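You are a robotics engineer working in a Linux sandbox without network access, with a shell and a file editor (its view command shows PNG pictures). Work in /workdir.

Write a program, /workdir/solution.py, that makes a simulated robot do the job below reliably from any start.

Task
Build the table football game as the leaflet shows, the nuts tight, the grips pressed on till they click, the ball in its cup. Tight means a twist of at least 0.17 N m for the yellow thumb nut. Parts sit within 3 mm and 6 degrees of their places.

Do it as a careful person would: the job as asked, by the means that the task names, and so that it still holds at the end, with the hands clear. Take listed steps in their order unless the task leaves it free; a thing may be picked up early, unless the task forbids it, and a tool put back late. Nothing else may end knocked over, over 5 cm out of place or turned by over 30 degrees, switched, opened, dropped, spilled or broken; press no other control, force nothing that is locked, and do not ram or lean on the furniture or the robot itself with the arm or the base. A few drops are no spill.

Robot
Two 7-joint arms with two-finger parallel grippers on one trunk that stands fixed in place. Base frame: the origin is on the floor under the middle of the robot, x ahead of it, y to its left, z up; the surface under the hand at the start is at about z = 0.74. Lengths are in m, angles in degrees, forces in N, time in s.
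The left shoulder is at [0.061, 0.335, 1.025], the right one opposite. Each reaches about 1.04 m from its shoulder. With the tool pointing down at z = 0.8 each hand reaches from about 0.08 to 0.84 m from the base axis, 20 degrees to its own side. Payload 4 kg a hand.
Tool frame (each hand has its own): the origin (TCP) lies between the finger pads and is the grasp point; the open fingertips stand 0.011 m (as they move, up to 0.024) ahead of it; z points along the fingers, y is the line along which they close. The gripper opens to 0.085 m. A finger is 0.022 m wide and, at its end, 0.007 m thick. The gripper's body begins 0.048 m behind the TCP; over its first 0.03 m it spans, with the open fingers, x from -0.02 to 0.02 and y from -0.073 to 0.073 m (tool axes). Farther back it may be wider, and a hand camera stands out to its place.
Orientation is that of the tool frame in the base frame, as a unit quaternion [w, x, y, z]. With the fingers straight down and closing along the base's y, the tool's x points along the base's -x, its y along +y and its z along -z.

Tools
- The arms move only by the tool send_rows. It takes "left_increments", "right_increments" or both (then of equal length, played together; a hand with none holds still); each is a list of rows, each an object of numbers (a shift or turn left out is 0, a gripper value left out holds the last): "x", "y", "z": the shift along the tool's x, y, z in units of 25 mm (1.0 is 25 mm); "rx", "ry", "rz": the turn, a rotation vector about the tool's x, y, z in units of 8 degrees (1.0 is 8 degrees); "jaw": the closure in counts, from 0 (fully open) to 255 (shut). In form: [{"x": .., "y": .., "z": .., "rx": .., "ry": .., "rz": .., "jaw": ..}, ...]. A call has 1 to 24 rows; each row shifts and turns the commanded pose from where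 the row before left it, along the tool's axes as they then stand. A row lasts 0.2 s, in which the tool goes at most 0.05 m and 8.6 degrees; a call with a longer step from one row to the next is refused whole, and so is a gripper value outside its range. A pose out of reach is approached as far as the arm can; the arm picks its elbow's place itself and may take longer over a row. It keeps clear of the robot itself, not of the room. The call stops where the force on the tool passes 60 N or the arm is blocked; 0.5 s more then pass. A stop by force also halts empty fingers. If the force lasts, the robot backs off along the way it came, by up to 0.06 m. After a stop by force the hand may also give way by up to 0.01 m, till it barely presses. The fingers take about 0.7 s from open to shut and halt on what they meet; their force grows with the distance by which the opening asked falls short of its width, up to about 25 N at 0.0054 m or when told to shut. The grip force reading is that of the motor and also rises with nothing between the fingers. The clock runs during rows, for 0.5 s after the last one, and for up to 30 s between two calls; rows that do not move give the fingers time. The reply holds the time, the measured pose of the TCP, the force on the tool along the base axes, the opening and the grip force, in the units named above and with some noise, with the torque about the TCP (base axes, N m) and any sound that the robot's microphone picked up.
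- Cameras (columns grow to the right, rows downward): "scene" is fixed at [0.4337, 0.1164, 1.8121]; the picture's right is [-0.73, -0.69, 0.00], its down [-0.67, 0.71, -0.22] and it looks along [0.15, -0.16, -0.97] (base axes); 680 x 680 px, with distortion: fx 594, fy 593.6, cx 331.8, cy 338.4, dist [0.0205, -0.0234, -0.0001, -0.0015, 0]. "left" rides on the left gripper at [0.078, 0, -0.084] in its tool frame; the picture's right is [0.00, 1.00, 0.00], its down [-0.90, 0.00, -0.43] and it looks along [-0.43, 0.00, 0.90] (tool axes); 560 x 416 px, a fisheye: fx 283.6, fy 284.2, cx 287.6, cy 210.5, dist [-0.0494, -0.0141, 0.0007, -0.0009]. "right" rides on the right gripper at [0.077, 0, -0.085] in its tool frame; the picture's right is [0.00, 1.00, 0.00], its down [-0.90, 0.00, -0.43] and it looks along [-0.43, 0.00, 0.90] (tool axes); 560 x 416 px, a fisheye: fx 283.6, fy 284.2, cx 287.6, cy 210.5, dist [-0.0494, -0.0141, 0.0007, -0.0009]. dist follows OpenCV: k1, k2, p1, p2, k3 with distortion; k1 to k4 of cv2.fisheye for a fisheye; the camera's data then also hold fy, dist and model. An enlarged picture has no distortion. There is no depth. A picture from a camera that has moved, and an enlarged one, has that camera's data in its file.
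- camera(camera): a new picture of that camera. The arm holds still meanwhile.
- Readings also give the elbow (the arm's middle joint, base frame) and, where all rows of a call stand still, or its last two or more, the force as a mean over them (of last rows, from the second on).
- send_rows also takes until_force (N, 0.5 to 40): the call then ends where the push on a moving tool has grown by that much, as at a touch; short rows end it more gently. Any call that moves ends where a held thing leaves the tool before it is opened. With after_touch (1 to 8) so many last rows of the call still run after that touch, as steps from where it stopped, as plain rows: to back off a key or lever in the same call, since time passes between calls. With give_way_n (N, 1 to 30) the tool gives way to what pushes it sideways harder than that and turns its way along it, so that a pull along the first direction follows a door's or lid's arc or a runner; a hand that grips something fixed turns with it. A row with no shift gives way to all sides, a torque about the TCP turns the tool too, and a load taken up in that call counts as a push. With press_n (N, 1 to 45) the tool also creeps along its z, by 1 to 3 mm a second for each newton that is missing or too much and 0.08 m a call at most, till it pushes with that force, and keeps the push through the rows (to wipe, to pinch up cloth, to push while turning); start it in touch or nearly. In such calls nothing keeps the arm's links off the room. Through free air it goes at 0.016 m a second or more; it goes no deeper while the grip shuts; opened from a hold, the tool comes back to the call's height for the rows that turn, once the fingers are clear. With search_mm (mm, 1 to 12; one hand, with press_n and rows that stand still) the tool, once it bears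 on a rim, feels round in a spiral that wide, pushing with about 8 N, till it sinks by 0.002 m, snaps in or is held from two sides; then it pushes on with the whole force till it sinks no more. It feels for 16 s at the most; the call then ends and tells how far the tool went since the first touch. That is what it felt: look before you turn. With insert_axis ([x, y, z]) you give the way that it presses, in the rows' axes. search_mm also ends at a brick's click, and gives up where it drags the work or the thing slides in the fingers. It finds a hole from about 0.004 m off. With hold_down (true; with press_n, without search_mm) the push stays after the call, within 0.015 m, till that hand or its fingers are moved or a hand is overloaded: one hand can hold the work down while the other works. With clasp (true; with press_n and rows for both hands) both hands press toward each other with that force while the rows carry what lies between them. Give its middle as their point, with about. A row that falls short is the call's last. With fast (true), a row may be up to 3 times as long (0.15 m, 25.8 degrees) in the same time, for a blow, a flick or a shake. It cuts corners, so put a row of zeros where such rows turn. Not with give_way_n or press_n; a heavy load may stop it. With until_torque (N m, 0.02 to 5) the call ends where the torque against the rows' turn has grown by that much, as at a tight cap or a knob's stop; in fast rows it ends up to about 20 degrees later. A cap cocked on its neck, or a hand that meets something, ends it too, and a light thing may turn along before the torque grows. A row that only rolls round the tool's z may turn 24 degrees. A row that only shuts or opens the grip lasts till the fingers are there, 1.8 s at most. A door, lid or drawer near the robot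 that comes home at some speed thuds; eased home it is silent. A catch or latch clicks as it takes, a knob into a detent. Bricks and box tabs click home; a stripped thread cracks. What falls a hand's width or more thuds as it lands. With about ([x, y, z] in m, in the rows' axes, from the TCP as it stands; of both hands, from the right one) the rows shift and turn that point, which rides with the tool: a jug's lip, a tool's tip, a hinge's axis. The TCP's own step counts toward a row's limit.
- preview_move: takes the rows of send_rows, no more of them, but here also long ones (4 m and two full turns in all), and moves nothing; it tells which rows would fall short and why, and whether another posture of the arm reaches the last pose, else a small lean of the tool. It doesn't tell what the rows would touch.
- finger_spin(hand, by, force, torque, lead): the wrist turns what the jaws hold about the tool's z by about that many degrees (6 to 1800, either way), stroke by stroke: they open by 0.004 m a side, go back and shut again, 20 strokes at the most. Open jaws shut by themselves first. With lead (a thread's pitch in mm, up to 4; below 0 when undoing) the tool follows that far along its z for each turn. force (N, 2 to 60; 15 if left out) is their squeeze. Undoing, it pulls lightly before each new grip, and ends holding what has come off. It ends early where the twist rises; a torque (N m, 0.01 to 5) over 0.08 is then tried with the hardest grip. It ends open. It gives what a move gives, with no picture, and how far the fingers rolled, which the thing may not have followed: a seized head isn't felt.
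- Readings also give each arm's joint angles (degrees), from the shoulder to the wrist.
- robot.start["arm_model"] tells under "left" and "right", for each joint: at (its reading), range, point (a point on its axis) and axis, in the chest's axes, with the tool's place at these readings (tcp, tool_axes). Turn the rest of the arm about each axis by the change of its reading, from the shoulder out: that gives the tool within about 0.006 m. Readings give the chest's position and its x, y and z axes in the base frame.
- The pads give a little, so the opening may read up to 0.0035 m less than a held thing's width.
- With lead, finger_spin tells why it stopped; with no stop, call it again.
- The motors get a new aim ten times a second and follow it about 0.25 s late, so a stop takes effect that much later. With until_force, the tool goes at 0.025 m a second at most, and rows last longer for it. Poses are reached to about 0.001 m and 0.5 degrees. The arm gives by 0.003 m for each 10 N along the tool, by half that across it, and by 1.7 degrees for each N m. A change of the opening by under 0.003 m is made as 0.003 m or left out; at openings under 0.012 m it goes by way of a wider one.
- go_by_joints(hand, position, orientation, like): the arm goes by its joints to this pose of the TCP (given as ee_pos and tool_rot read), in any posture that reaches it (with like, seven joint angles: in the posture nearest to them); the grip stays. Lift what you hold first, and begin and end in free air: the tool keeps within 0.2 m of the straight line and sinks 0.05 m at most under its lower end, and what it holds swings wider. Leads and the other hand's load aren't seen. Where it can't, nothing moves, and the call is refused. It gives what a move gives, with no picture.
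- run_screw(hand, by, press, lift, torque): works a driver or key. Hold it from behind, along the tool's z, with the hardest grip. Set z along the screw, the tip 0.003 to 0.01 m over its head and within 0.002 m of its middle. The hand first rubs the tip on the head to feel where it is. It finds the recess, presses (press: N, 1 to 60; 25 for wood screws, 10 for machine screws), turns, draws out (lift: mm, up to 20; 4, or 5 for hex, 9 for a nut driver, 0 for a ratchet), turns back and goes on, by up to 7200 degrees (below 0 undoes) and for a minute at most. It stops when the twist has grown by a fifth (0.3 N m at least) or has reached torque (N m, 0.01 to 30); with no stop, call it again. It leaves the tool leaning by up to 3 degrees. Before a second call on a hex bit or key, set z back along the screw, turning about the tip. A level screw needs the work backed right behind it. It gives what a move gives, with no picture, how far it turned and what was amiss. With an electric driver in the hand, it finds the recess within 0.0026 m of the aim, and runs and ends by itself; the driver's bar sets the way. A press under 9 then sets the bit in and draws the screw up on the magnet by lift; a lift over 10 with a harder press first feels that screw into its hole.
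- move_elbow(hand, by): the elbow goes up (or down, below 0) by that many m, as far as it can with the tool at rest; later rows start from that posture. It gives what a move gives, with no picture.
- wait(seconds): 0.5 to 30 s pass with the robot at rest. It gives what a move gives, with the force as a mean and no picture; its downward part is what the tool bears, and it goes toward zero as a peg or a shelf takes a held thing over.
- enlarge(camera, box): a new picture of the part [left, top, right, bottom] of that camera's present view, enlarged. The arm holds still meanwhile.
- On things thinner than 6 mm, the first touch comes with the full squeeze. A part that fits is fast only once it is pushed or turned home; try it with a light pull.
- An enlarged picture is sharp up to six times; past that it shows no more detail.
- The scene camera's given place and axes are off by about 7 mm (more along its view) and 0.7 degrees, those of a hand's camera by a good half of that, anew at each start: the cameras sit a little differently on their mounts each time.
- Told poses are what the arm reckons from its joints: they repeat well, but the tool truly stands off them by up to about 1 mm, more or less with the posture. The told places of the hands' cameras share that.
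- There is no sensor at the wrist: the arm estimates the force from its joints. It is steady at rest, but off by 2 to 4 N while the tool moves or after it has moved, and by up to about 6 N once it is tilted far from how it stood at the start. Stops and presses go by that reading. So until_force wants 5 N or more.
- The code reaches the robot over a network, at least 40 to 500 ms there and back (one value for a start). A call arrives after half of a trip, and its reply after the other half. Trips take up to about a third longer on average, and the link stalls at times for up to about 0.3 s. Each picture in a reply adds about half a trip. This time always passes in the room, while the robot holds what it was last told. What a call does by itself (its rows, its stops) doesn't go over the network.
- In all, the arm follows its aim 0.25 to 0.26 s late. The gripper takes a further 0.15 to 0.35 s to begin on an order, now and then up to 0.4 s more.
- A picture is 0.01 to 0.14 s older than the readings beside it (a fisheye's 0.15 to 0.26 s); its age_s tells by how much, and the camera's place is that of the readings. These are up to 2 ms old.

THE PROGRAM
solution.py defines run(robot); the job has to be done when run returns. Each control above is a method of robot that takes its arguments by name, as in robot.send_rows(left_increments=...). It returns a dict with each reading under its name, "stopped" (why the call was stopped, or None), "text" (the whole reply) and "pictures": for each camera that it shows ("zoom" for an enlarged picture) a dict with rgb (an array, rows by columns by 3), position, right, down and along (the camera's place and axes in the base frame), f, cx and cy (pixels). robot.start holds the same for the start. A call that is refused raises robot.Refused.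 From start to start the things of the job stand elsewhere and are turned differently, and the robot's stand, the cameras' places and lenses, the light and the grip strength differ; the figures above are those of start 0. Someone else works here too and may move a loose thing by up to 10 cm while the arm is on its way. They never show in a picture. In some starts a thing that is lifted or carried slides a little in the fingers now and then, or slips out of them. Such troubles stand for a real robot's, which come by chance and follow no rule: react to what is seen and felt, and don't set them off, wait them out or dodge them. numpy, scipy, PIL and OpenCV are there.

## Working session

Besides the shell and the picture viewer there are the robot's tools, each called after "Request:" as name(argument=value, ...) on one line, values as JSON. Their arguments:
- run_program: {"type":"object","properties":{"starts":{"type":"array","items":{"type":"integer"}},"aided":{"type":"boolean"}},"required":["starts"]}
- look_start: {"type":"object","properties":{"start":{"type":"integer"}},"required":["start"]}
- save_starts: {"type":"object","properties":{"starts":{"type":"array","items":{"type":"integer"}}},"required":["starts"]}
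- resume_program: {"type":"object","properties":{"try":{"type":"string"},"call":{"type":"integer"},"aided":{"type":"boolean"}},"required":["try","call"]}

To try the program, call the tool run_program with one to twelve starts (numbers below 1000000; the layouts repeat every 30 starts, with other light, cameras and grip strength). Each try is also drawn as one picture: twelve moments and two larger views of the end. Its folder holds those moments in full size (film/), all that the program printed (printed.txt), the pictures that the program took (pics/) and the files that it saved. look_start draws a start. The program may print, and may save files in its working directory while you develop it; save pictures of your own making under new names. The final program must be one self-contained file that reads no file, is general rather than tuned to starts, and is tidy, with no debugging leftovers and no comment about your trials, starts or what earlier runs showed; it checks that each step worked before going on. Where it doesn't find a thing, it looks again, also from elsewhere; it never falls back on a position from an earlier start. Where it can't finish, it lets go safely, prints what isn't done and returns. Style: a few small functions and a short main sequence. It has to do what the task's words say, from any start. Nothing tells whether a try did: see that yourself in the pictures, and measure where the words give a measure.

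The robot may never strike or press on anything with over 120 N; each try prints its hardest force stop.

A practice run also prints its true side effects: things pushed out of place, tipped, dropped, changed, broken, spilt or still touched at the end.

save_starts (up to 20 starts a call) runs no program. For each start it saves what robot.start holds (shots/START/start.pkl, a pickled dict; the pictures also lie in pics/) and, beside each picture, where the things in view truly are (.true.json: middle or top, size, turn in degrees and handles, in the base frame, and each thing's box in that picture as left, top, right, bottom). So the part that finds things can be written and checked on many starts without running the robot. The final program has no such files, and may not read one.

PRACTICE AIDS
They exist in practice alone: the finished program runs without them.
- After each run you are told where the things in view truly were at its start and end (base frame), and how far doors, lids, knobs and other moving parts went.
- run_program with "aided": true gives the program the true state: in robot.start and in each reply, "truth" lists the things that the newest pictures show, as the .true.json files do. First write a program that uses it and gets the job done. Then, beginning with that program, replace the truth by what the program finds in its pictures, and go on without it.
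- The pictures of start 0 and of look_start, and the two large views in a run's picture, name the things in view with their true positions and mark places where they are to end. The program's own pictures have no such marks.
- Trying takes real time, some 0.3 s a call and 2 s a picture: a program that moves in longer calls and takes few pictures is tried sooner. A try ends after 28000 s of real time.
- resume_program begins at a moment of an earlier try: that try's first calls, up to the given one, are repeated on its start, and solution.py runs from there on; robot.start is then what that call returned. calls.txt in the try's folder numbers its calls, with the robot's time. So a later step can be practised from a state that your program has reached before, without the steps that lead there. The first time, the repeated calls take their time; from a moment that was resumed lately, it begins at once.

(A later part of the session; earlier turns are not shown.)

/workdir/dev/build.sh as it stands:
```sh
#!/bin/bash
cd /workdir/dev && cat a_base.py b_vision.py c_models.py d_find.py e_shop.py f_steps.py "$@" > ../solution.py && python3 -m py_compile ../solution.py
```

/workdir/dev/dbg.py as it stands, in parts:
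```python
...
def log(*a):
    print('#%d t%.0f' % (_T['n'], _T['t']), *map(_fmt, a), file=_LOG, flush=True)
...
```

Request:
run_program(starts=[162,163,164,165,166,167,168,169,170,171,172,173])

```text
start 162: the program ran to its end; ended at 2545 s after 923 calls; force stops 0; side effects: none; picture: runs/039_start162/film.png
truly, at the start (base frame, m): football cabinet middle [0.717, 0.118, 0.784], turned -86.0 degrees; red defence rod middle [0.714, 0.384, 0.783], turned -90.0 degrees; blue attack rod middle [0.736, 0.344, 0.783], turned 90.0 degrees; red attack rod middle [0.714, 0.476, 0.783], turned -90.0 degrees; blue defence rod middle [0.736, 0.436, 0.783], turned 90.0 degrees; red goal middle [0.716, -0.129, 0.766], turned 90.0 degrees; red score bar middle [0.51, -0.135, 0.757], turned 3.0 degrees; top rail middle [0.506, 0.092, 0.746], turned -84.0 degrees; blue goal middle [0.854, -0.188, 0.766], turned 84.0 degrees; blue score bar middle [0.557, -0.115, 0.757], turned 176.0 degrees; top rail middle [0.567, 0.123, 0.746], turned -88.0 degrees; small ball middle [0.623, 0.41, 0.795], turned -90.0 degrees; red rod grip middle [0.727, -0.195, 0.749], turned -69.0 degrees; blue rod grip middle [0.717, -0.256, 0.749], turned 110.0 degrees; red rod grip middle [0.634, -0.238, 0.749], turned -120.0 degrees; blue rod grip middle [0.56, -0.268, 0.749], turned 85.0 degrees
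truly, at the end (base frame, m): football cabinet middle [0.531, -0.055, 0.784], turned -90.0 degrees; red defence rod middle [0.535, 0.044, 0.786], turned -90.0 degrees; blue attack rod middle [0.558, -0.022, 0.786], turned 90.0 degrees; red attack rod middle [0.533, -0.088, 0.786], turned -90.0 degrees; blue defence rod middle [0.557, -0.153, 0.786], turned 90.0 degrees; red goal middle [0.545, 0.103, 0.778], turned 90.0 degrees; red score bar middle [0.545, 0.091, 0.821], turned -90.0 degrees; top rail middle [0.46, -0.056, 0.81], turned -90.0 degrees; blue goal middle [0.547, -0.212, 0.778], turned -90.0 degrees; blue score bar middle [0.547, -0.201, 0.821], turned 90.0 degrees; top rail middle [0.631, -0.055, 0.81], turned -90.0 degrees; small ball middle [0.439, -0.055, 0.795], turned -89.0 degrees; red rod grip middle [0.406, -0.089, 0.798], turned -90.0 degrees; blue rod grip middle [0.684, -0.153, 0.798], turned 90.0 degrees; red rod grip middle [0.408, 0.043, 0.798], turned -90.0 degrees; blue rod grip middle [0.684, -0.021, 0.798], turned 90.0 degrees
top rail: the top rail doesn't go in
The game is built.

start 163: the program ran to its end; ended at 2565 s after 814 calls; force stops 0; side effects: none; picture: runs/039_start163/film.png
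truly, at the start (base frame, m): football cabinet middle [0.783, -0.006, 0.784], turned 88.0 degrees; red defence rod middle [0.664, 0.284, 0.783], turned -90.0 degrees; blue attack rod middle [0.686, 0.244, 0.783], turned 90.0 degrees; red attack rod middle [0.664, 0.376, 0.783], turned -90.0 degrees; blue defence rod middle [0.686, 0.336, 0.783], turned 90.0 degrees; red goal middle [0.674, -0.253, 0.766], turned 18.0 degrees; red score bar middle [0.658, -0.443, 0.757], turned -169.0 degrees; top rail middle [0.475, 0.052, 0.746], turned -93.0 degrees; blue goal middle [0.579, -0.12, 0.766], turned 113.0 degrees; blue score bar middle [0.558, -0.238, 0.757], turned -31.0 degrees; top rail middle [0.513, 0.01, 0.746], turned -90.0 degrees; small ball middle [0.573, 0.31, 0.795], turned -90.0 degrees; red rod grip middle [0.721, -0.332, 0.749], turned -71.0 degrees; blue rod grip middle [0.636, -0.332, 0.749], turned 83.0 degrees; red rod grip middle [0.552, -0.337, 0.749], turned -115.0 degrees; blue rod grip middle [0.523, -0.404, 0.749], turned 75.0 degrees
truly, at the end (base frame, m): football cabinet middle [0.526, -0.059, 0.784], turned 89.0 degrees; red defence rod middle [0.523, -0.156, 0.786], turned 89.0 degrees; blue attack rod middle [0.5, -0.091, 0.786], turned -91.0 degrees; red attack rod middle [0.526, -0.025, 0.786], turned 89.0 degrees; blue defence rod middle [0.502, 0.041, 0.786], turned -91.0 degrees; red goal middle [0.51, -0.216, 0.778], turned -91.0 degrees; red score bar middle [0.51, -0.204, 0.821], turned -91.0 degrees; top rail middle [0.425, -0.058, 0.81], turned -91.0 degrees; blue goal middle [0.514, 0.099, 0.778], turned 89.0 degrees; blue score bar middle [0.514, 0.088, 0.821], turned -90.0 degrees; top rail middle [0.597, -0.059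, 0.81], turned -91.0 degrees; small ball middle [0.62, -0.059, 0.795], turned -91.0 degrees; red rod grip middle [0.65, -0.159, 0.798], turned 89.0 degrees; blue rod grip middle [0.375, 0.042, 0.798], turned -91.0 degrees; red rod grip middle [0.652, -0.027, 0.798], turned 89.0 degrees; blue rod grip middle [0.374, -0.089, 0.798], turned -91.0 degrees
red goal: the red goal isn't where it was
The game is built.

start 164: the program ran to its end; ended at 2957 s after 989 calls; force stops 0; side effects: none; picture: runs/039_start164/film.png
truly, at the start (base frame, m): football cabinet middle [0.691, 0.052, 0.784], turned -91.0 degrees; red defence rod middle [0.663, 0.334, 0.783], turned -90.0 degrees; blue attack rod middle [0.686, 0.294, 0.783], turned 90.0 degrees; red attack rod middle [0.663, 0.426, 0.783], turned -90.0 degrees; blue defence rod middle [0.686, 0.386, 0.783], turned 90.0 degrees; red goal middle [0.61, -0.22, 0.766], turned -36.0 degrees; red score bar middle [0.632, -0.462, 0.757], turned 5.0 degrees; top rail middle [0.46, 0.073, 0.746], turned -93.0 degrees; blue goal middle [0.766, -0.188, 0.766], turned -70.0 degrees; blue score bar middle [0.531, -0.169, 0.757], turned 2.0 degrees; top rail middle [0.555, 0.059, 0.746], turned -89.0 degrees; small ball middle [0.573, 0.36, 0.795], turned -90.0 degrees; red rod grip middle [0.708, -0.308, 0.749], turned -86.0 degrees; blue rod grip middle [0.634, -0.321, 0.749], turned 88.0 degrees; red rod grip middle [0.55, -0.31, 0.749], turned -96.0 degrees; blue rod grip middle [0.552, -0.364, 0.749], turned 118.0 degrees
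truly, at the end (base frame, m): football cabinet middle [0.496, -0.059, 0.784], turned -91.0 degrees; red defence rod middle [0.502, 0.04, 0.786], turned -90.0 degrees; blue attack rod middle [0.525, -0.026, 0.786], turned 89.0 degrees; red attack rod middle [0.5, -0.092, 0.786], turned -90.0 degrees; blue defence rod middle [0.524, -0.158, 0.786], turned 89.0 degrees; red goal middle [0.513, 0.098, 0.778], turned 89.0 degrees; red score bar middle [0.513, 0.087, 0.821], turned -91.0 degrees; top rail middle [0.426, -0.057, 0.81], turned -91.0 degrees; blue goal middle [0.508, -0.216, 0.778], turned -91.0 degrees; blue score bar middle [0.509, -0.205, 0.821], turned -91.0 degrees; top rail middle [0.596, -0.06, 0.81], turned -91.0 degrees; small ball middle [0.404, -0.057, 0.795], turned -91.0 degrees; red rod grip middle [0.374, -0.091, 0.798], turned -90.0 degrees; blue rod grip middle [0.651, -0.16, 0.798], turned 89.0 degrees; red rod grip middle [0.375, 0.041, 0.798], turned -90.0 degrees; blue rod grip middle [0.652, -0.027, 0.798], turned 89.0 degrees
red goal: no way down to the blue goal (stopped in row 2 (right hand): the force on the tool changed by as much as was asked)
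red goal: the thumb nut slipped out of the fingers
thumb nut: the thumb nut misses its stud
The game is built.

start 165: the program ran to its end; ended at 2319 s after 761 calls; force stops 0; side effects: none; picture: runs/039_start165/film.png
truly, at the start (base frame, m): football cabinet middle [0.733, 0.076, 0.784], turned -100.0 degrees; red defence rod middle [0.663, 0.334, 0.783], turned -90.0 degrees; blue attack rod middle [0.686, 0.294, 0.783], turned 90.0 degrees; red attack rod middle [0.663, 0.426, 0.783], turned -90.0 degrees; blue defence rod middle [0.686, 0.386, 0.783], turned 90.0 degrees; red goal middle [0.711, -0.224, 0.766], turned -12.0 degrees; red score bar middle [0.473, -0.191, 0.757], turned -22.0 degrees; top rail middle [0.451, 0.076, 0.746], turned -87.0 degrees; blue goal middle [0.674, -0.381, 0.766], turned -3.0 degrees; blue score bar middle [0.543, -0.199, 0.757], turned 7.0 degrees; top rail middle [0.566, 0.052, 0.746], turned 91.0 degrees; small ball middle [0.573, 0.36, 0.795], turned -90.0 degrees; red rod grip middle [0.605, -0.222, 0.749], turned -98.0 degrees; blue rod grip middle [0.682, -0.302, 0.749], turned 107.0 degrees; red rod grip middle [0.561, -0.319, 0.749], turned -115.0 degrees; blue rod grip middle [0.488, -0.33, 0.749], turned 93.0 degrees
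truly, at the end (base frame, m): football cabinet middle [0.5, -0.056, 0.784], turned -90.0 degrees; red defence rod middle [0.504, 0.042, 0.786], turned -90.0 degrees; blue attack rod middle [0.528, -0.023, 0.786], turned 90.0 degrees; red attack rod middle [0.502, -0.089, 0.786], turned -90.0 degrees; blue defence rod middle [0.528, -0.154, 0.786], turned 90.0 degrees; red goal middle [0.515, 0.102, 0.778], turned 90.0 degrees; red score bar middle [0.515, 0.09, 0.821], turned -91.0 degrees; top rail middle [0.428, -0.056, 0.81], turned -90.0 degrees; blue goal middle [0.514, -0.213, 0.778], turned -90.0 degrees; blue score bar middle [0.515, -0.202, 0.821], turned -90.0 degrees; top rail middle [0.601, -0.056, 0.81], turned 90.0 degrees; small ball middle [0.407, -0.055, 0.795], turned -90.0 degrees; red rod grip middle [0.376, -0.088, 0.798], turned -90.0 degrees; blue rod grip middle [0.654, -0.155, 0.798], turned 90.0 degrees; red rod grip middle [0.378, 0.043, 0.798], turned -90.0 degrees; blue rod grip middle [0.654, -0.024, 0.798], turned 90.0 degrees
The game is built.

start 166: the program ran to its end; ended at 2214 s after 765 calls; force stops 0; side effects: none; picture: runs/039_start166/film.png
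truly, at the start (base frame, m): football cabinet middle [0.78, 0.023, 0.784], turned -85.0 degrees; red defence rod middle [0.713, 0.334, 0.783], turned -90.0 degrees; blue attack rod middle [0.736, 0.294, 0.783], turned 90.0 degrees; red attack rod middle [0.713, 0.426, 0.783], turned -90.0 degrees; blue defence rod middle [0.736, 0.386, 0.783], turned 90.0 degrees; red goal middle [0.703, -0.445, 0.766], turned -114.0 degrees; red score bar middle [0.543, -0.194, 0.757], turned 2.0 degrees; top rail middle [0.533, 0.066, 0.746], turned -90.0 degrees; blue goal middle [0.863, -0.25, 0.766], turned 129.0 degrees; blue score bar middle [0.593, -0.196, 0.757], turned 16.0 degrees; top rail middle [0.585, 0.101, 0.746], turned -86.0 degrees; small ball middle [0.623, 0.36, 0.795], turned -90.0 degrees; red rod grip middle [0.764, -0.214, 0.749], turned -90.0 degrees; blue rod grip middle [0.706, -0.321, 0.749], turned 57.0 degrees; red rod grip middle [0.597, -0.288, 0.749], turned -91.0 degrees; blue rod grip middle [0.514, -0.314, 0.749], turned 95.0 degrees
truly, at the end (base frame, m): football cabinet middle [0.534, -0.055, 0.784], turned -89.0 degrees; red defence rod middle [0.535, 0.043, 0.786], turned -88.0 degrees; blue attack rod middle [0.56, -0.022, 0.786], turned 91.0 degrees; red attack rod middle [0.538, -0.088, 0.786], turned -88.0 degrees; blue defence rod middle [0.563, -0.153, 0.786], turned 92.0 degrees; red goal middle [0.545, 0.102, 0.778], turned 91.0 degrees; red score bar middle [0.545, 0.092, 0.821], turned -89.0 degrees; top rail middle [0.635, -0.053, 0.81], turned -89.0 degrees; blue goal middle [0.553, -0.212, 0.778], turned -88.0 degrees; blue score bar middle [0.552, -0.2, 0.821], turned -88.0 degrees; top rail middle [0.462, -0.057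, 0.81], turned 91.0 degrees; small ball middle [0.442, -0.058, 0.795], turned -89.0 degrees; red rod grip middle [0.411, -0.092, 0.798], turned -88.0 degrees; blue rod grip middle [0.69, -0.149, 0.798], turned 92.0 degrees; red rod grip middle [0.408, 0.04, 0.798], turned -88.0 degrees; blue rod grip middle [0.686, -0.018, 0.798], turned 91.0 degrees
The game is built.

start 167: the program ran to its end; ended at 2272 s after 790 calls; force stops 0; side effects: none; picture: runs/039_start167/film.png
truly, at the start (base frame, m): football cabinet middle [0.756, 0.083, 0.784], turned 93.0 degrees; red defence rod middle [0.663, 0.334, 0.783], turned -90.0 degrees; blue attack rod middle [0.686, 0.294, 0.783], turned 90.0 degrees; red attack rod middle [0.663, 0.426, 0.783], turned -90.0 degrees; blue defence rod middle [0.686, 0.386, 0.783], turned 90.0 degrees; red goal middle [0.536, -0.388, 0.766], turned -95.0 degrees; red score bar middle [0.533, -0.197, 0.757], turned 8.0 degrees; top rail middle [0.579, 0.115, 0.746], turned -82.0 degrees; blue goal middle [0.684, -0.21, 0.766], turned -71.0 degrees; blue score bar middle [0.853, -0.185, 0.757], turned 157.0 degrees; top rail middle [0.467, 0.387, 0.746], turned -92.0 degrees; small ball middle [0.573, 0.36, 0.795], turned -90.0 degrees; red rod grip middle [0.709, -0.289, 0.749], turned -72.0 degrees; blue rod grip middle [0.632, -0.294, 0.749], turned 87.0 degrees; red rod grip middle [0.472, -0.216, 0.749], turned -79.0 degrees; blue rod grip middle [0.503, -0.298, 0.749], turned 74.0 degrees
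truly, at the end (base frame, m): football cabinet middle [0.53, -0.053, 0.784], turned 90.0 degrees; red defence rod middle [0.529, -0.151, 0.786], turned 91.0 degrees; blue attack rod middle [0.503, -0.084, 0.786], turned -90.0 degrees; red attack rod middle [0.529, -0.019, 0.786], turned 90.0 degrees; blue defence rod middle [0.503, 0.046, 0.786], turned -90.0 degrees; red goal middle [0.516, -0.209, 0.778], turned -90.0 degrees; red score bar middle [0.516, -0.198, 0.821], turned -90.0 degrees; top rail middle [0.601, -0.052, 0.81], turned -90.0 degrees; blue goal middle [0.515, 0.105, 0.778], turned 90.0 degrees; blue score bar middle [0.515, 0.093, 0.821], turned 90.0 degrees; top rail middle [0.43, -0.054, 0.81], turned -90.0 degrees; small ball middle [0.624, -0.052, 0.795], turned -90.0 degrees; red rod grip middle [0.655, -0.15, 0.798], turned 91.0 degrees; blue rod grip middle [0.376, 0.045, 0.798], turned -90.0 degrees; red rod grip middle [0.655, -0.018, 0.798], turned 90.0 degrees; blue rod grip middle [0.377, -0.085, 0.798], turned -90.0 degrees
The game is built.

start 168: the program ran to its end; ended at 2332 s after 830 calls; force stops 0; side effects: none; picture: runs/039_start168/film.png
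truly, at the start (base frame, m): football cabinet middle [0.706, 0.074, 0.784], turned -180.0 degrees; red defence rod middle [0.663, 0.334, 0.783], turned -90.0 degrees; blue attack rod middle [0.686, 0.294, 0.783], turned 90.0 degrees; red attack rod middle [0.663, 0.426, 0.783], turned -90.0 degrees; blue defence rod middle [0.686, 0.386, 0.783], turned 90.0 degrees; red goal middle [0.837, -0.235, 0.766], turned 1.0 degrees; red score bar middle [0.61, -0.185, 0.757], turned -31.0 degrees; top rail middle [0.486, 0.051, 0.746], turned -84.0 degrees; blue goal middle [0.671, -0.473, 0.766], turned 138.0 degrees; blue score bar middle [0.49, -0.186, 0.757], turned 7.0 degrees; top rail middle [0.437, 0.034, 0.746], turned 90.0 degrees; small ball middle [0.573, 0.36, 0.795], turned -90.0 degrees; red rod grip middle [0.726, -0.272, 0.749], turned -85.0 degrees; blue rod grip middle [0.638, -0.329, 0.749], turned 127.0 degrees; red rod grip middle [0.566, -0.317, 0.749], turned -66.0 degrees; blue rod grip middle [0.464, -0.302, 0.749], turned 93.0 degrees
truly, at the end (base frame, m): football cabinet middle [0.495, -0.061, 0.784], turned -91.0 degrees; red defence rod middle [0.501, 0.037, 0.786], turned -91.0 degrees; blue attack rod middle [0.523, -0.028, 0.786], turned 89.0 degrees; red attack rod middle [0.496, -0.094, 0.786], turned -91.0 degrees; blue defence rod middle [0.52, -0.16, 0.786], turned 89.0 degrees; red goal middle [0.513, 0.096, 0.778], turned 89.0 degrees; red score bar middle [0.513, 0.085, 0.821], turned -91.0 degrees; top rail middle [0.596, -0.064, 0.81], turned 89.0 degrees; blue goal middle [0.506, -0.218, 0.778], turned -91.0 degrees; blue score bar middle [0.507, -0.207, 0.821], turned -92.0 degrees; top rail middle [0.424, -0.06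, 0.81], turned 89.0 degrees; small ball middle [0.403, -0.06, 0.795], turned -91.0 degrees; red rod grip middle [0.37, -0.092, 0.798], turned -91.0 degrees; blue rod grip middle [0.646, -0.163, 0.798], turned 89.0 degrees; red rod grip middle [0.374, 0.04, 0.798], turned -91.0 degrees; blue rod grip middle [0.65, -0.031, 0.798], turned 89.0 degrees
red goal: no way down to the top rail (stopped in row 3 (left hand): the force on the tool changed by as much as was asked)
The game is built.

start 169: the program ran to its end; ended at 2231 s after 774 calls; force stops 0; side effects: none; picture: runs/039_start169/film.png
truly, at the start (base frame, m): football cabinet middle [0.723, -0.033, 0.784], turned -78.0 degrees; red defence rod middle [0.663, 0.234, 0.783], turned -90.0 degrees; blue attack rod middle [0.686, 0.194, 0.783], turned 90.0 degrees; red attack rod middle [0.663, 0.326, 0.783], turned -90.0 degrees; blue defence rod middle [0.686, 0.286, 0.783], turned 90.0 degrees; red goal middle [0.567, -0.286, 0.766], turned 7.0 degrees; red score bar middle [0.758, -0.457, 0.757], turned -100.0 degrees; top rail middle [0.476, 0.081, 0.746], turned -89.0 degrees; blue goal middle [0.903, -0.294, 0.766], turned 129.0 degrees; blue score bar middle [0.491, -0.547, 0.757], turned 55.0 degrees; top rail middle [0.533, -0.063, 0.746], turned -88.0 degrees; small ball middle [0.573, 0.26, 0.795], turned -90.0 degrees; red rod grip middle [0.719, -0.381, 0.749], turned -93.0 degrees; blue rod grip middle [0.739, -0.289, 0.749], turned 57.0 degrees; red rod grip middle [0.626, -0.449, 0.749], turned -114.0 degrees; blue rod grip middle [0.553, -0.439, 0.749], turned 74.0 degrees
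truly, at the end (base frame, m): football cabinet middle [0.498, -0.058, 0.784], turned -91.0 degrees; red defence rod middle [0.503, 0.041, 0.786], turned -91.0 degrees; blue attack rod middle [0.526, -0.026, 0.786], turned 89.0 degrees; red attack rod middle [0.501, -0.091, 0.786], turned -91.0 degrees; blue defence rod middle [0.524, -0.157, 0.786], turned 89.0 degrees; red goal middle [0.516, 0.099, 0.778], turned 89.0 degrees; red score bar middle [0.515, 0.087, 0.821], turned -91.0 degrees; top rail middle [0.427, -0.056, 0.81], turned -92.0 degrees; blue goal middle [0.51, -0.216, 0.778], turned -91.0 degrees; blue score bar middle [0.509, -0.204, 0.821], turned 89.0 degrees; top rail middle [0.599, -0.06, 0.81], turned -91.0 degrees; small ball middle [0.406, -0.055, 0.795], turned -91.0 degrees; red rod grip middle [0.374, -0.089, 0.798], turned -91.0 degrees; blue rod grip middle [0.651, -0.16, 0.798], turned 89.0 degrees; red rod grip middle [0.377, 0.043, 0.798], turned -91.0 degrees; blue rod grip middle [0.653, -0.029, 0.798], turned 89.0 degrees
red goal: the fingers missed the top rail
The game is built.

start 170: the program ran to its end; ended at 2331 s after 797 calls; force stops 0; side effects: none; picture: runs/039_start170/film.png
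truly, at the start (base frame, m): football cabinet middle [0.731, 0.182, 0.784], turned -91.0 degrees; red defence rod middle [0.664, 0.434, 0.783], turned -90.0 degrees; blue attack rod middle [0.686, 0.394, 0.783], turned 90.0 degrees; red attack rod middle [0.664, 0.526, 0.783], turned -90.0 degrees; blue defence rod middle [0.686, 0.486, 0.783], turned 90.0 degrees; red goal middle [0.828, -0.082, 0.766], turned -153.0 degrees; red score bar middle [0.45, -0.076, 0.757], turned 2.0 degrees; top rail middle [0.467, 0.181, 0.746], turned -95.0 degrees; blue goal middle [0.77, -0.292, 0.766], turned 82.0 degrees; blue score bar middle [0.62, -0.117, 0.757], turned 55.0 degrees; top rail middle [0.558, 0.098, 0.746], turned -80.0 degrees; small ball middle [0.573, 0.46, 0.795], turned -90.0 degrees; red rod grip middle [0.804, -0.197, 0.749], turned -83.0 degrees; blue rod grip middle [0.649, -0.198, 0.749], turned 60.0 degrees; red rod grip middle [0.652, -0.259, 0.749], turned -108.0 degrees; blue rod grip middle [0.55, -0.243, 0.749], turned 91.0 degrees
truly, at the end (base frame, m): football cabinet middle [0.497, -0.053, 0.784], turned -90.0 degrees; red defence rod middle [0.501, 0.046, 0.786], turned -89.0 degrees; blue attack rod middle [0.524, -0.02, 0.786], turned 90.0 degrees; red attack rod middle [0.502, -0.085, 0.786], turned -89.0 degrees; blue defence rod middle [0.527, -0.151, 0.786], turned 90.0 degrees; red goal middle [0.512, 0.105, 0.778], turned 90.0 degrees; red score bar middle [0.511, 0.094, 0.821], turned -90.0 degrees; top rail middle [0.427, -0.053, 0.81], turned -90.0 degrees; blue goal middle [0.514, -0.21, 0.778], turned -90.0 degrees; blue score bar middle [0.513, -0.198, 0.821], turned 90.0 degrees; top rail middle [0.598, -0.053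, 0.81], turned 90.0 degrees; small ball middle [0.405, -0.053, 0.795], turned -90.0 degrees; red rod grip middle [0.375, -0.087, 0.798], turned -89.0 degrees; blue rod grip middle [0.653, -0.15, 0.798], turned 90.0 degrees; red rod grip middle [0.374, 0.045, 0.798], turned -89.0 degrees; blue rod grip middle [0.651, -0.019, 0.798], turned 90.0 degrees
The game is built.

start 171: the program ran to its end; ended at 2498 s after 811 calls; force stops 0; side effects: none; picture: runs/039_start171/film.png
truly, at the start (base frame, m): football cabinet middle [0.727, 0.101, 0.784], turned 83.0 degrees; red defence rod middle [0.664, 0.384, 0.783], turned -90.0 degrees; blue attack rod middle [0.686, 0.344, 0.783], turned 90.0 degrees; red attack rod middle [0.664, 0.476, 0.783], turned -90.0 degrees; blue defence rod middle [0.686, 0.436, 0.783], turned 90.0 degrees; red goal middle [0.836, -0.284, 0.766], turned 70.0 degrees; red score bar middle [0.56, 0.046, 0.757], turned 170.0 degrees; top rail middle [0.455, 0.135, 0.746], turned -92.0 degrees; blue goal middle [0.688, -0.337, 0.766], turned -82.0 degrees; blue score bar middle [0.495, -0.135, 0.757], turned 17.0 degrees; top rail middle [0.511, 0.107, 0.746], turned -90.0 degrees; small ball middle [0.573, 0.41, 0.795], turned -90.0 degrees; red rod grip middle [0.74, -0.268, 0.749], turned -63.0 degrees; blue rod grip middle [0.674, -0.161, 0.749], turned 60.0 degrees; red rod grip middle [0.6, -0.228, 0.749], turned -64.0 degrees; blue rod grip middle [0.524, -0.255, 0.749], turned 83.0 degrees
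truly, at the end (base frame, m): football cabinet middle [0.527, -0.052, 0.784], turned 90.0 degrees; red defence rod middle [0.525, -0.151, 0.786], turned 90.0 degrees; blue attack rod middle [0.501, -0.085, 0.786], turned -90.0 degrees; red attack rod middle [0.526, -0.019, 0.786], turned 90.0 degrees; blue defence rod middle [0.5, 0.046, 0.786], turned -90.0 degrees; red goal middle [0.512, -0.209, 0.778], turned -91.0 degrees; red score bar middle [0.513, -0.198, 0.821], turned 90.0 degrees; top rail middle [0.426, -0.053, 0.81], turned -90.0 degrees; blue goal middle [0.512, 0.105, 0.778], turned 90.0 degrees; blue score bar middle [0.513, 0.094, 0.821], turned -90.0 degrees; top rail middle [0.599, -0.052, 0.81], turned -90.0 degrees; small ball middle [0.62, -0.053, 0.795], turned -90.0 degrees; red rod grip middle [0.651, -0.15, 0.798], turned 90.0 degrees; blue rod grip middle [0.375, -0.084, 0.798], turned -90.0 degrees; red rod grip middle [0.652, -0.019, 0.798], turned 90.0 degrees; blue rod grip middle [0.374, 0.046, 0.798], turned -90.0 degrees
The game is built.

start 172: the program ran to its end; ended at 2354 s after 774 calls; force stops 0; side effects: none; picture: runs/039_start172/film.png
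truly, at the start (base frame, m): football cabinet middle [0.69, -0.013, 0.784], turned -87.0 degrees; red defence rod middle [0.663, 0.234, 0.783], turned -90.0 degrees; blue attack rod middle [0.686, 0.194, 0.783], turned 90.0 degrees; red attack rod middle [0.663, 0.326, 0.783], turned -90.0 degrees; blue defence rod middle [0.686, 0.286, 0.783], turned 90.0 degrees; red goal middle [0.644, -0.305, 0.766], turned -10.0 degrees; red score bar middle [0.634, -0.528, 0.757], turned 80.0 degrees; top rail middle [0.46, -0.058, 0.746], turned -94.0 degrees; blue goal middle [0.812, -0.283, 0.766], turned -69.0 degrees; blue score bar middle [0.482, -0.307, 0.757], turned 12.0 degrees; top rail middle [0.516, -0.022, 0.746], turned 88.0 degrees; small ball middle [0.573, 0.26, 0.795], turned -90.0 degrees; red rod grip middle [0.834, -0.405, 0.749], turned -72.0 degrees; blue rod grip middle [0.631, -0.413, 0.749], turned 75.0 degrees; red rod grip middle [0.567, -0.357, 0.749], turned -104.0 degrees; blue rod grip middle [0.548, -0.433, 0.749], turned 72.0 degrees
truly, at the end (base frame, m): football cabinet middle [0.498, -0.058, 0.784], turned -90.0 degrees; red defence rod middle [0.501, 0.041, 0.786], turned -90.0 degrees; blue attack rod middle [0.525, -0.026, 0.786], turned 90.0 degrees; red attack rod middle [0.5, -0.091, 0.786], turned -90.0 degrees; blue defence rod middle [0.525, -0.155, 0.786], turned 90.0 degrees; red goal middle [0.515, 0.099, 0.778], turned 90.0 degrees; red score bar middle [0.514, 0.088, 0.821], turned 90.0 degrees; top rail middle [0.427, -0.057, 0.81], turned -91.0 degrees; blue goal middle [0.512, -0.216, 0.778], turned -90.0 degrees; blue score bar middle [0.512, -0.205, 0.821], turned -91.0 degrees; top rail middle [0.599, -0.059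, 0.81], turned 90.0 degrees; small ball middle [0.406, -0.058, 0.795], turned -90.0 degrees; red rod grip middle [0.374, -0.09, 0.798], turned -90.0 degrees; blue rod grip middle [0.652, -0.157, 0.798], turned 90.0 degrees; red rod grip middle [0.374, 0.041, 0.798], turned -90.0 degrees; blue rod grip middle [0.652, -0.026, 0.798], turned 90.0 degrees
red goal: the fingers missed the thumb nut
The game is built.

start 173: the program ran to its end; ended at 2637 s after 852 calls; force stops 0; side effects: none; picture: runs/039_start173/film.png
truly, at the start (base frame, m): football cabinet middle [0.662, 0.087, 0.784], turned -88.0 degrees; red defence rod middle [0.663, 0.334, 0.783], turned -90.0 degrees; blue attack rod middle [0.686, 0.294, 0.783], turned 90.0 degrees; red attack rod middle [0.663, 0.426, 0.783], turned -90.0 degrees; blue defence rod middle [0.686, 0.386, 0.783], turned 90.0 degrees; red goal middle [0.648, -0.403, 0.766], turned -95.0 degrees; red score bar middle [0.471, -0.205, 0.757], turned 29.0 degrees; top rail middle [0.441, 0.064, 0.746], turned -90.0 degrees; blue goal middle [0.849, 0.024, 0.766], turned 21.0 degrees; blue score bar middle [0.618, -0.187, 0.757], turned -161.0 degrees; top rail middle [0.51, 0.076, 0.746], turned -88.0 degrees; small ball middle [0.573, 0.36, 0.795], turned -90.0 degrees; red rod grip middle [0.742, -0.252, 0.749], turned -64.0 degrees; blue rod grip middle [0.646, -0.327, 0.749], turned 76.0 degrees; red rod grip middle [0.557, -0.307, 0.749], turned -112.0 degrees; blue rod grip middle [0.468, -0.304, 0.749], turned 67.0 degrees
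truly, at the end (base frame, m): football cabinet middle [0.497, -0.055, 0.784], turned -90.0 degrees; red defence rod middle [0.5, 0.044, 0.786], turned -90.0 degrees; blue attack rod middle [0.525, -0.022, 0.786], turned 90.0 degrees; red attack rod middle [0.5, -0.088, 0.786], turned -90.0 degrees; blue defence rod middle [0.526, -0.153, 0.786], turned 90.0 degrees; red goal middle [0.512, 0.103, 0.778], turned 90.0 degrees; red score bar middle [0.512, 0.092, 0.821], turned -90.0 degrees; top rail middle [0.425, -0.055, 0.81], turned -90.0 degrees; blue goal middle [0.512, -0.212, 0.778], turned -90.0 degrees; blue score bar middle [0.512, -0.2, 0.821], turned 90.0 degrees; top rail middle [0.597, -0.055, 0.81], turned -90.0 degrees; small ball middle [0.404, -0.054, 0.795], turned -89.0 degrees; red rod grip middle [0.374, -0.087, 0.798], turned -90.0 degrees; blue rod grip middle [0.652, -0.153, 0.798], turned 90.0 degrees; red rod grip middle [0.374, 0.044, 0.798], turned -90.0 degrees; blue rod grip middle [0.652, -0.021, 0.798], turned 90.0 degrees
red goal: no way down to the red goal (stopped in row 3 (right hand): the force on the tool changed by as much as was asked)
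red goal: the red goal slipped out of the fingers
The game is built.
```

```bash
cd /workdir; ls runs/039_start164 runs/039_start164/film; ls runs/039_start164/pics | tail -5; python3 -c "
from PIL import Image
print(Image.open('runs/039_start164/film.png').size)
import glob
for f in sorted(glob.glob('runs/039_start164/film/*')): print(f, Image.open(f).size if f.endswith(('png','jpg')) else '')"
```

```text
runs/039_start164:
calls.txt
film
film.png
pics
printed.txt
solution.py

runs/039_start164/film:
00_0s.png
01_64s.png
02_148s.png
03_216s.png
04_392s.png
05_626s.png
06_952s.png
07_1243s.png
08_1574s.png
09_1940s.png
10_2419s.png
11_2957s.png
989_zoom.png
991_zoom.json
991_zoom.png
992_zoom.json
992_zoom.png
(1280, 1000)
runs/039_start164/film/00_0s.png (640, 400)
runs/039_start164/film/01_64s.png (640, 400)
runs/039_start164/film/02_148s.png (640, 400)
runs/039_start164/film/03_216s.png (640, 400)
runs/039_start164/film/04_392s.png (640, 400)
runs/039_start164/film/05_626s.png (640, 400)
runs/039_start164/film/06_952s.png (640, 400)
runs/039_start164/film/07_1243s.png (640, 400)
runs/039_start164/film/08_1574s.png (640, 400)
runs/039_start164/film/09_1940s.png (640, 400)
runs/039_start164/film/10_2419s.png (640, 400)
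runs/039_start164/film/11_2957s.png (640, 400)
```

View /workdir/runs/039_start164/film.png

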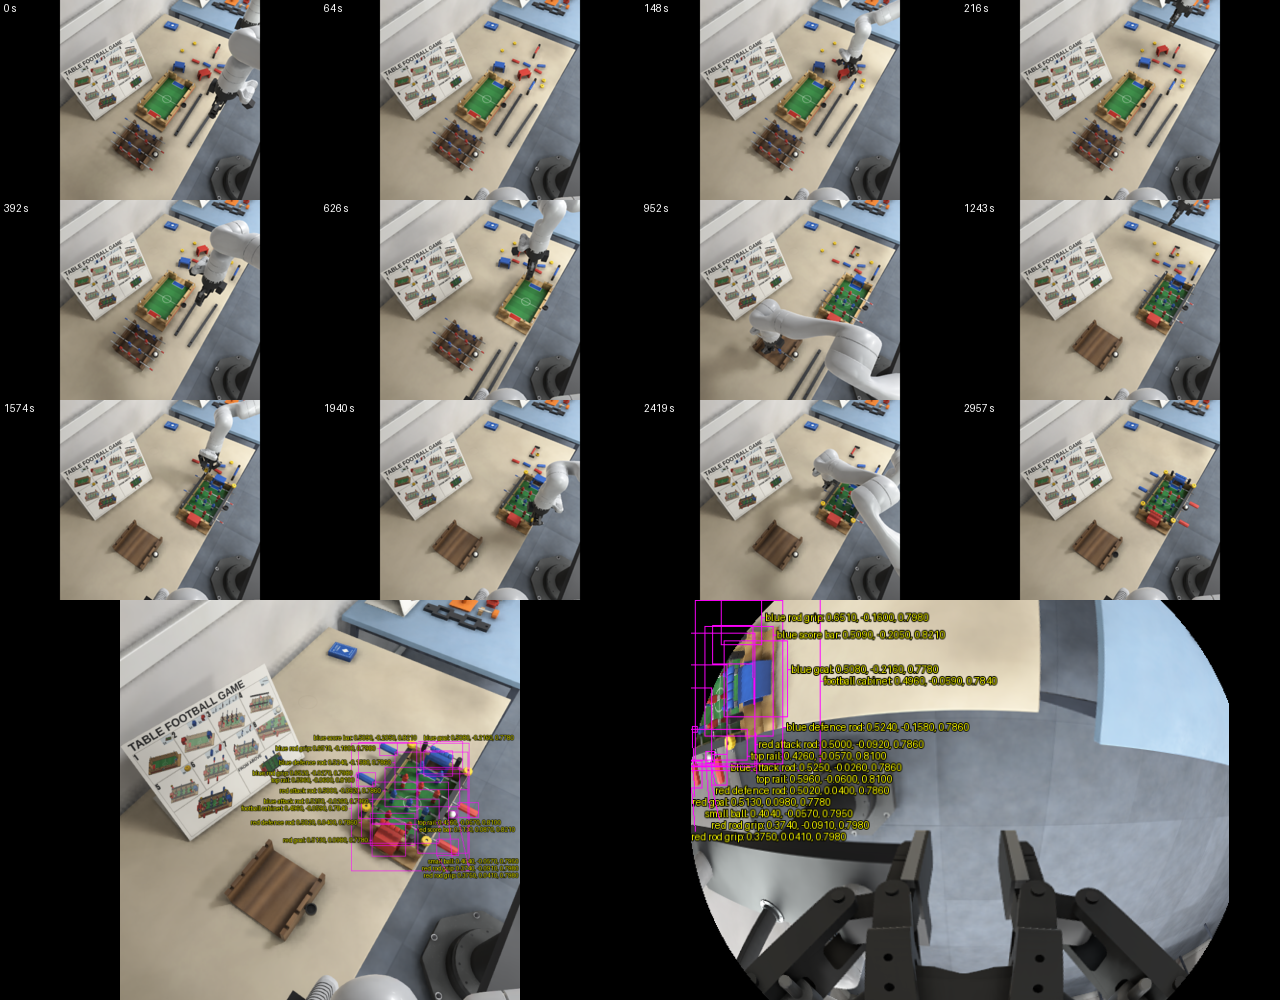

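```bash
cd /workdir; cat > dev/ends.py <<'E'
import sys,glob,cv2,numpy as np,os
ims=[]
for d in sorted(glob.glob(f'/workdir/runs/{sys.argv[1]}_*')):
    f=max(glob.glob(d+'/pics/*_zoom.png'),key=lambda f:int(os.path.basename(f).split('_')[0]))
    im=cv2.resize(cv2.imread(f),(400,400),interpolation=cv2.INTER_AREA);cv2.putText(im,d.split('_')[-1],(4,16),0,0.5,(255,0,255),1);ims.append(im)
while len(ims)%4: ims.append(ims[0]*0)
cv2.imwrite('/workdir/dev/v.png',np.vstack([np.hstack(ims[i:i+4]) for i in range(0,len(ims),4)]))
E
python3 dev/ends.py 039; grep -h finger_spin runs/039_start164/calls.txt | cut -c1-200 | head -30
```

```text
578 1379.8 s finger_spin
579 1440.6 s finger_spin
580 1494.2 s finger_spin
618 1642.9 s finger_spin
619 1702.6 s finger_spin
620 1755.7 s finger_spin
645 1867.3 s finger_spin
646 1940.0 s finger_spin
647 1991.4 s finger_spin
709 2238.3 s finger_spin
710 2298.0 s finger_spin
711 2363.9 s finger_spin
```

View /workdir/dev/v.png

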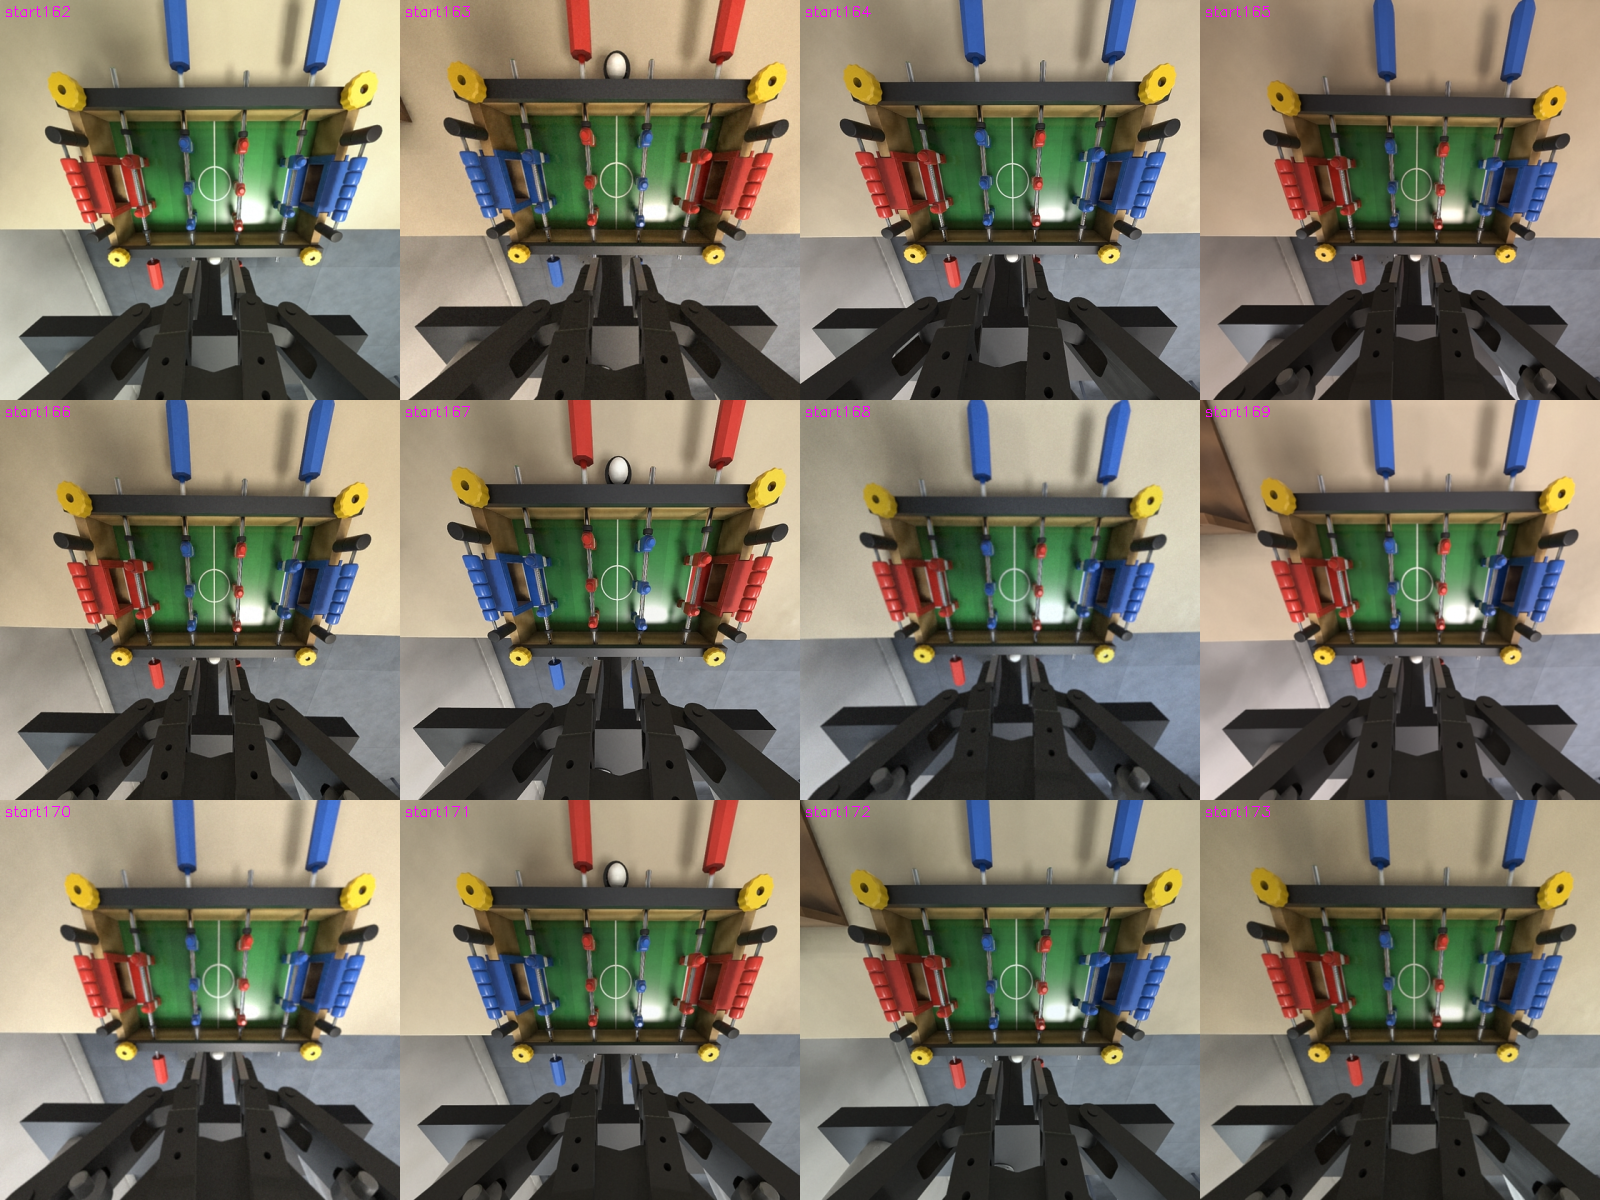

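```bash
cd /workdir/dev; cat x4.py; ./build.sh dbg.py x4.py; cat > sumry.sh <<'E'
#!/bin/bash
for d in /workdir/runs/$1_*; do echo "== ${d##*_} $(tail -1 $d/log.txt | cut -c1-60)"; grep -E "TROUBLE" $d/log.txt | cut -c1-130; done
E
chmod +x sumry.sh
```

```text
MAXT=9
def run(robot):
    shop=Shop(Spy(robot))
    for i,p in enumerate(shop.parts):
        if not persist(shop,p): return
        save(shop,str(i))
    for a in shop.arms.values(): park(a)
    log('DONE')
```

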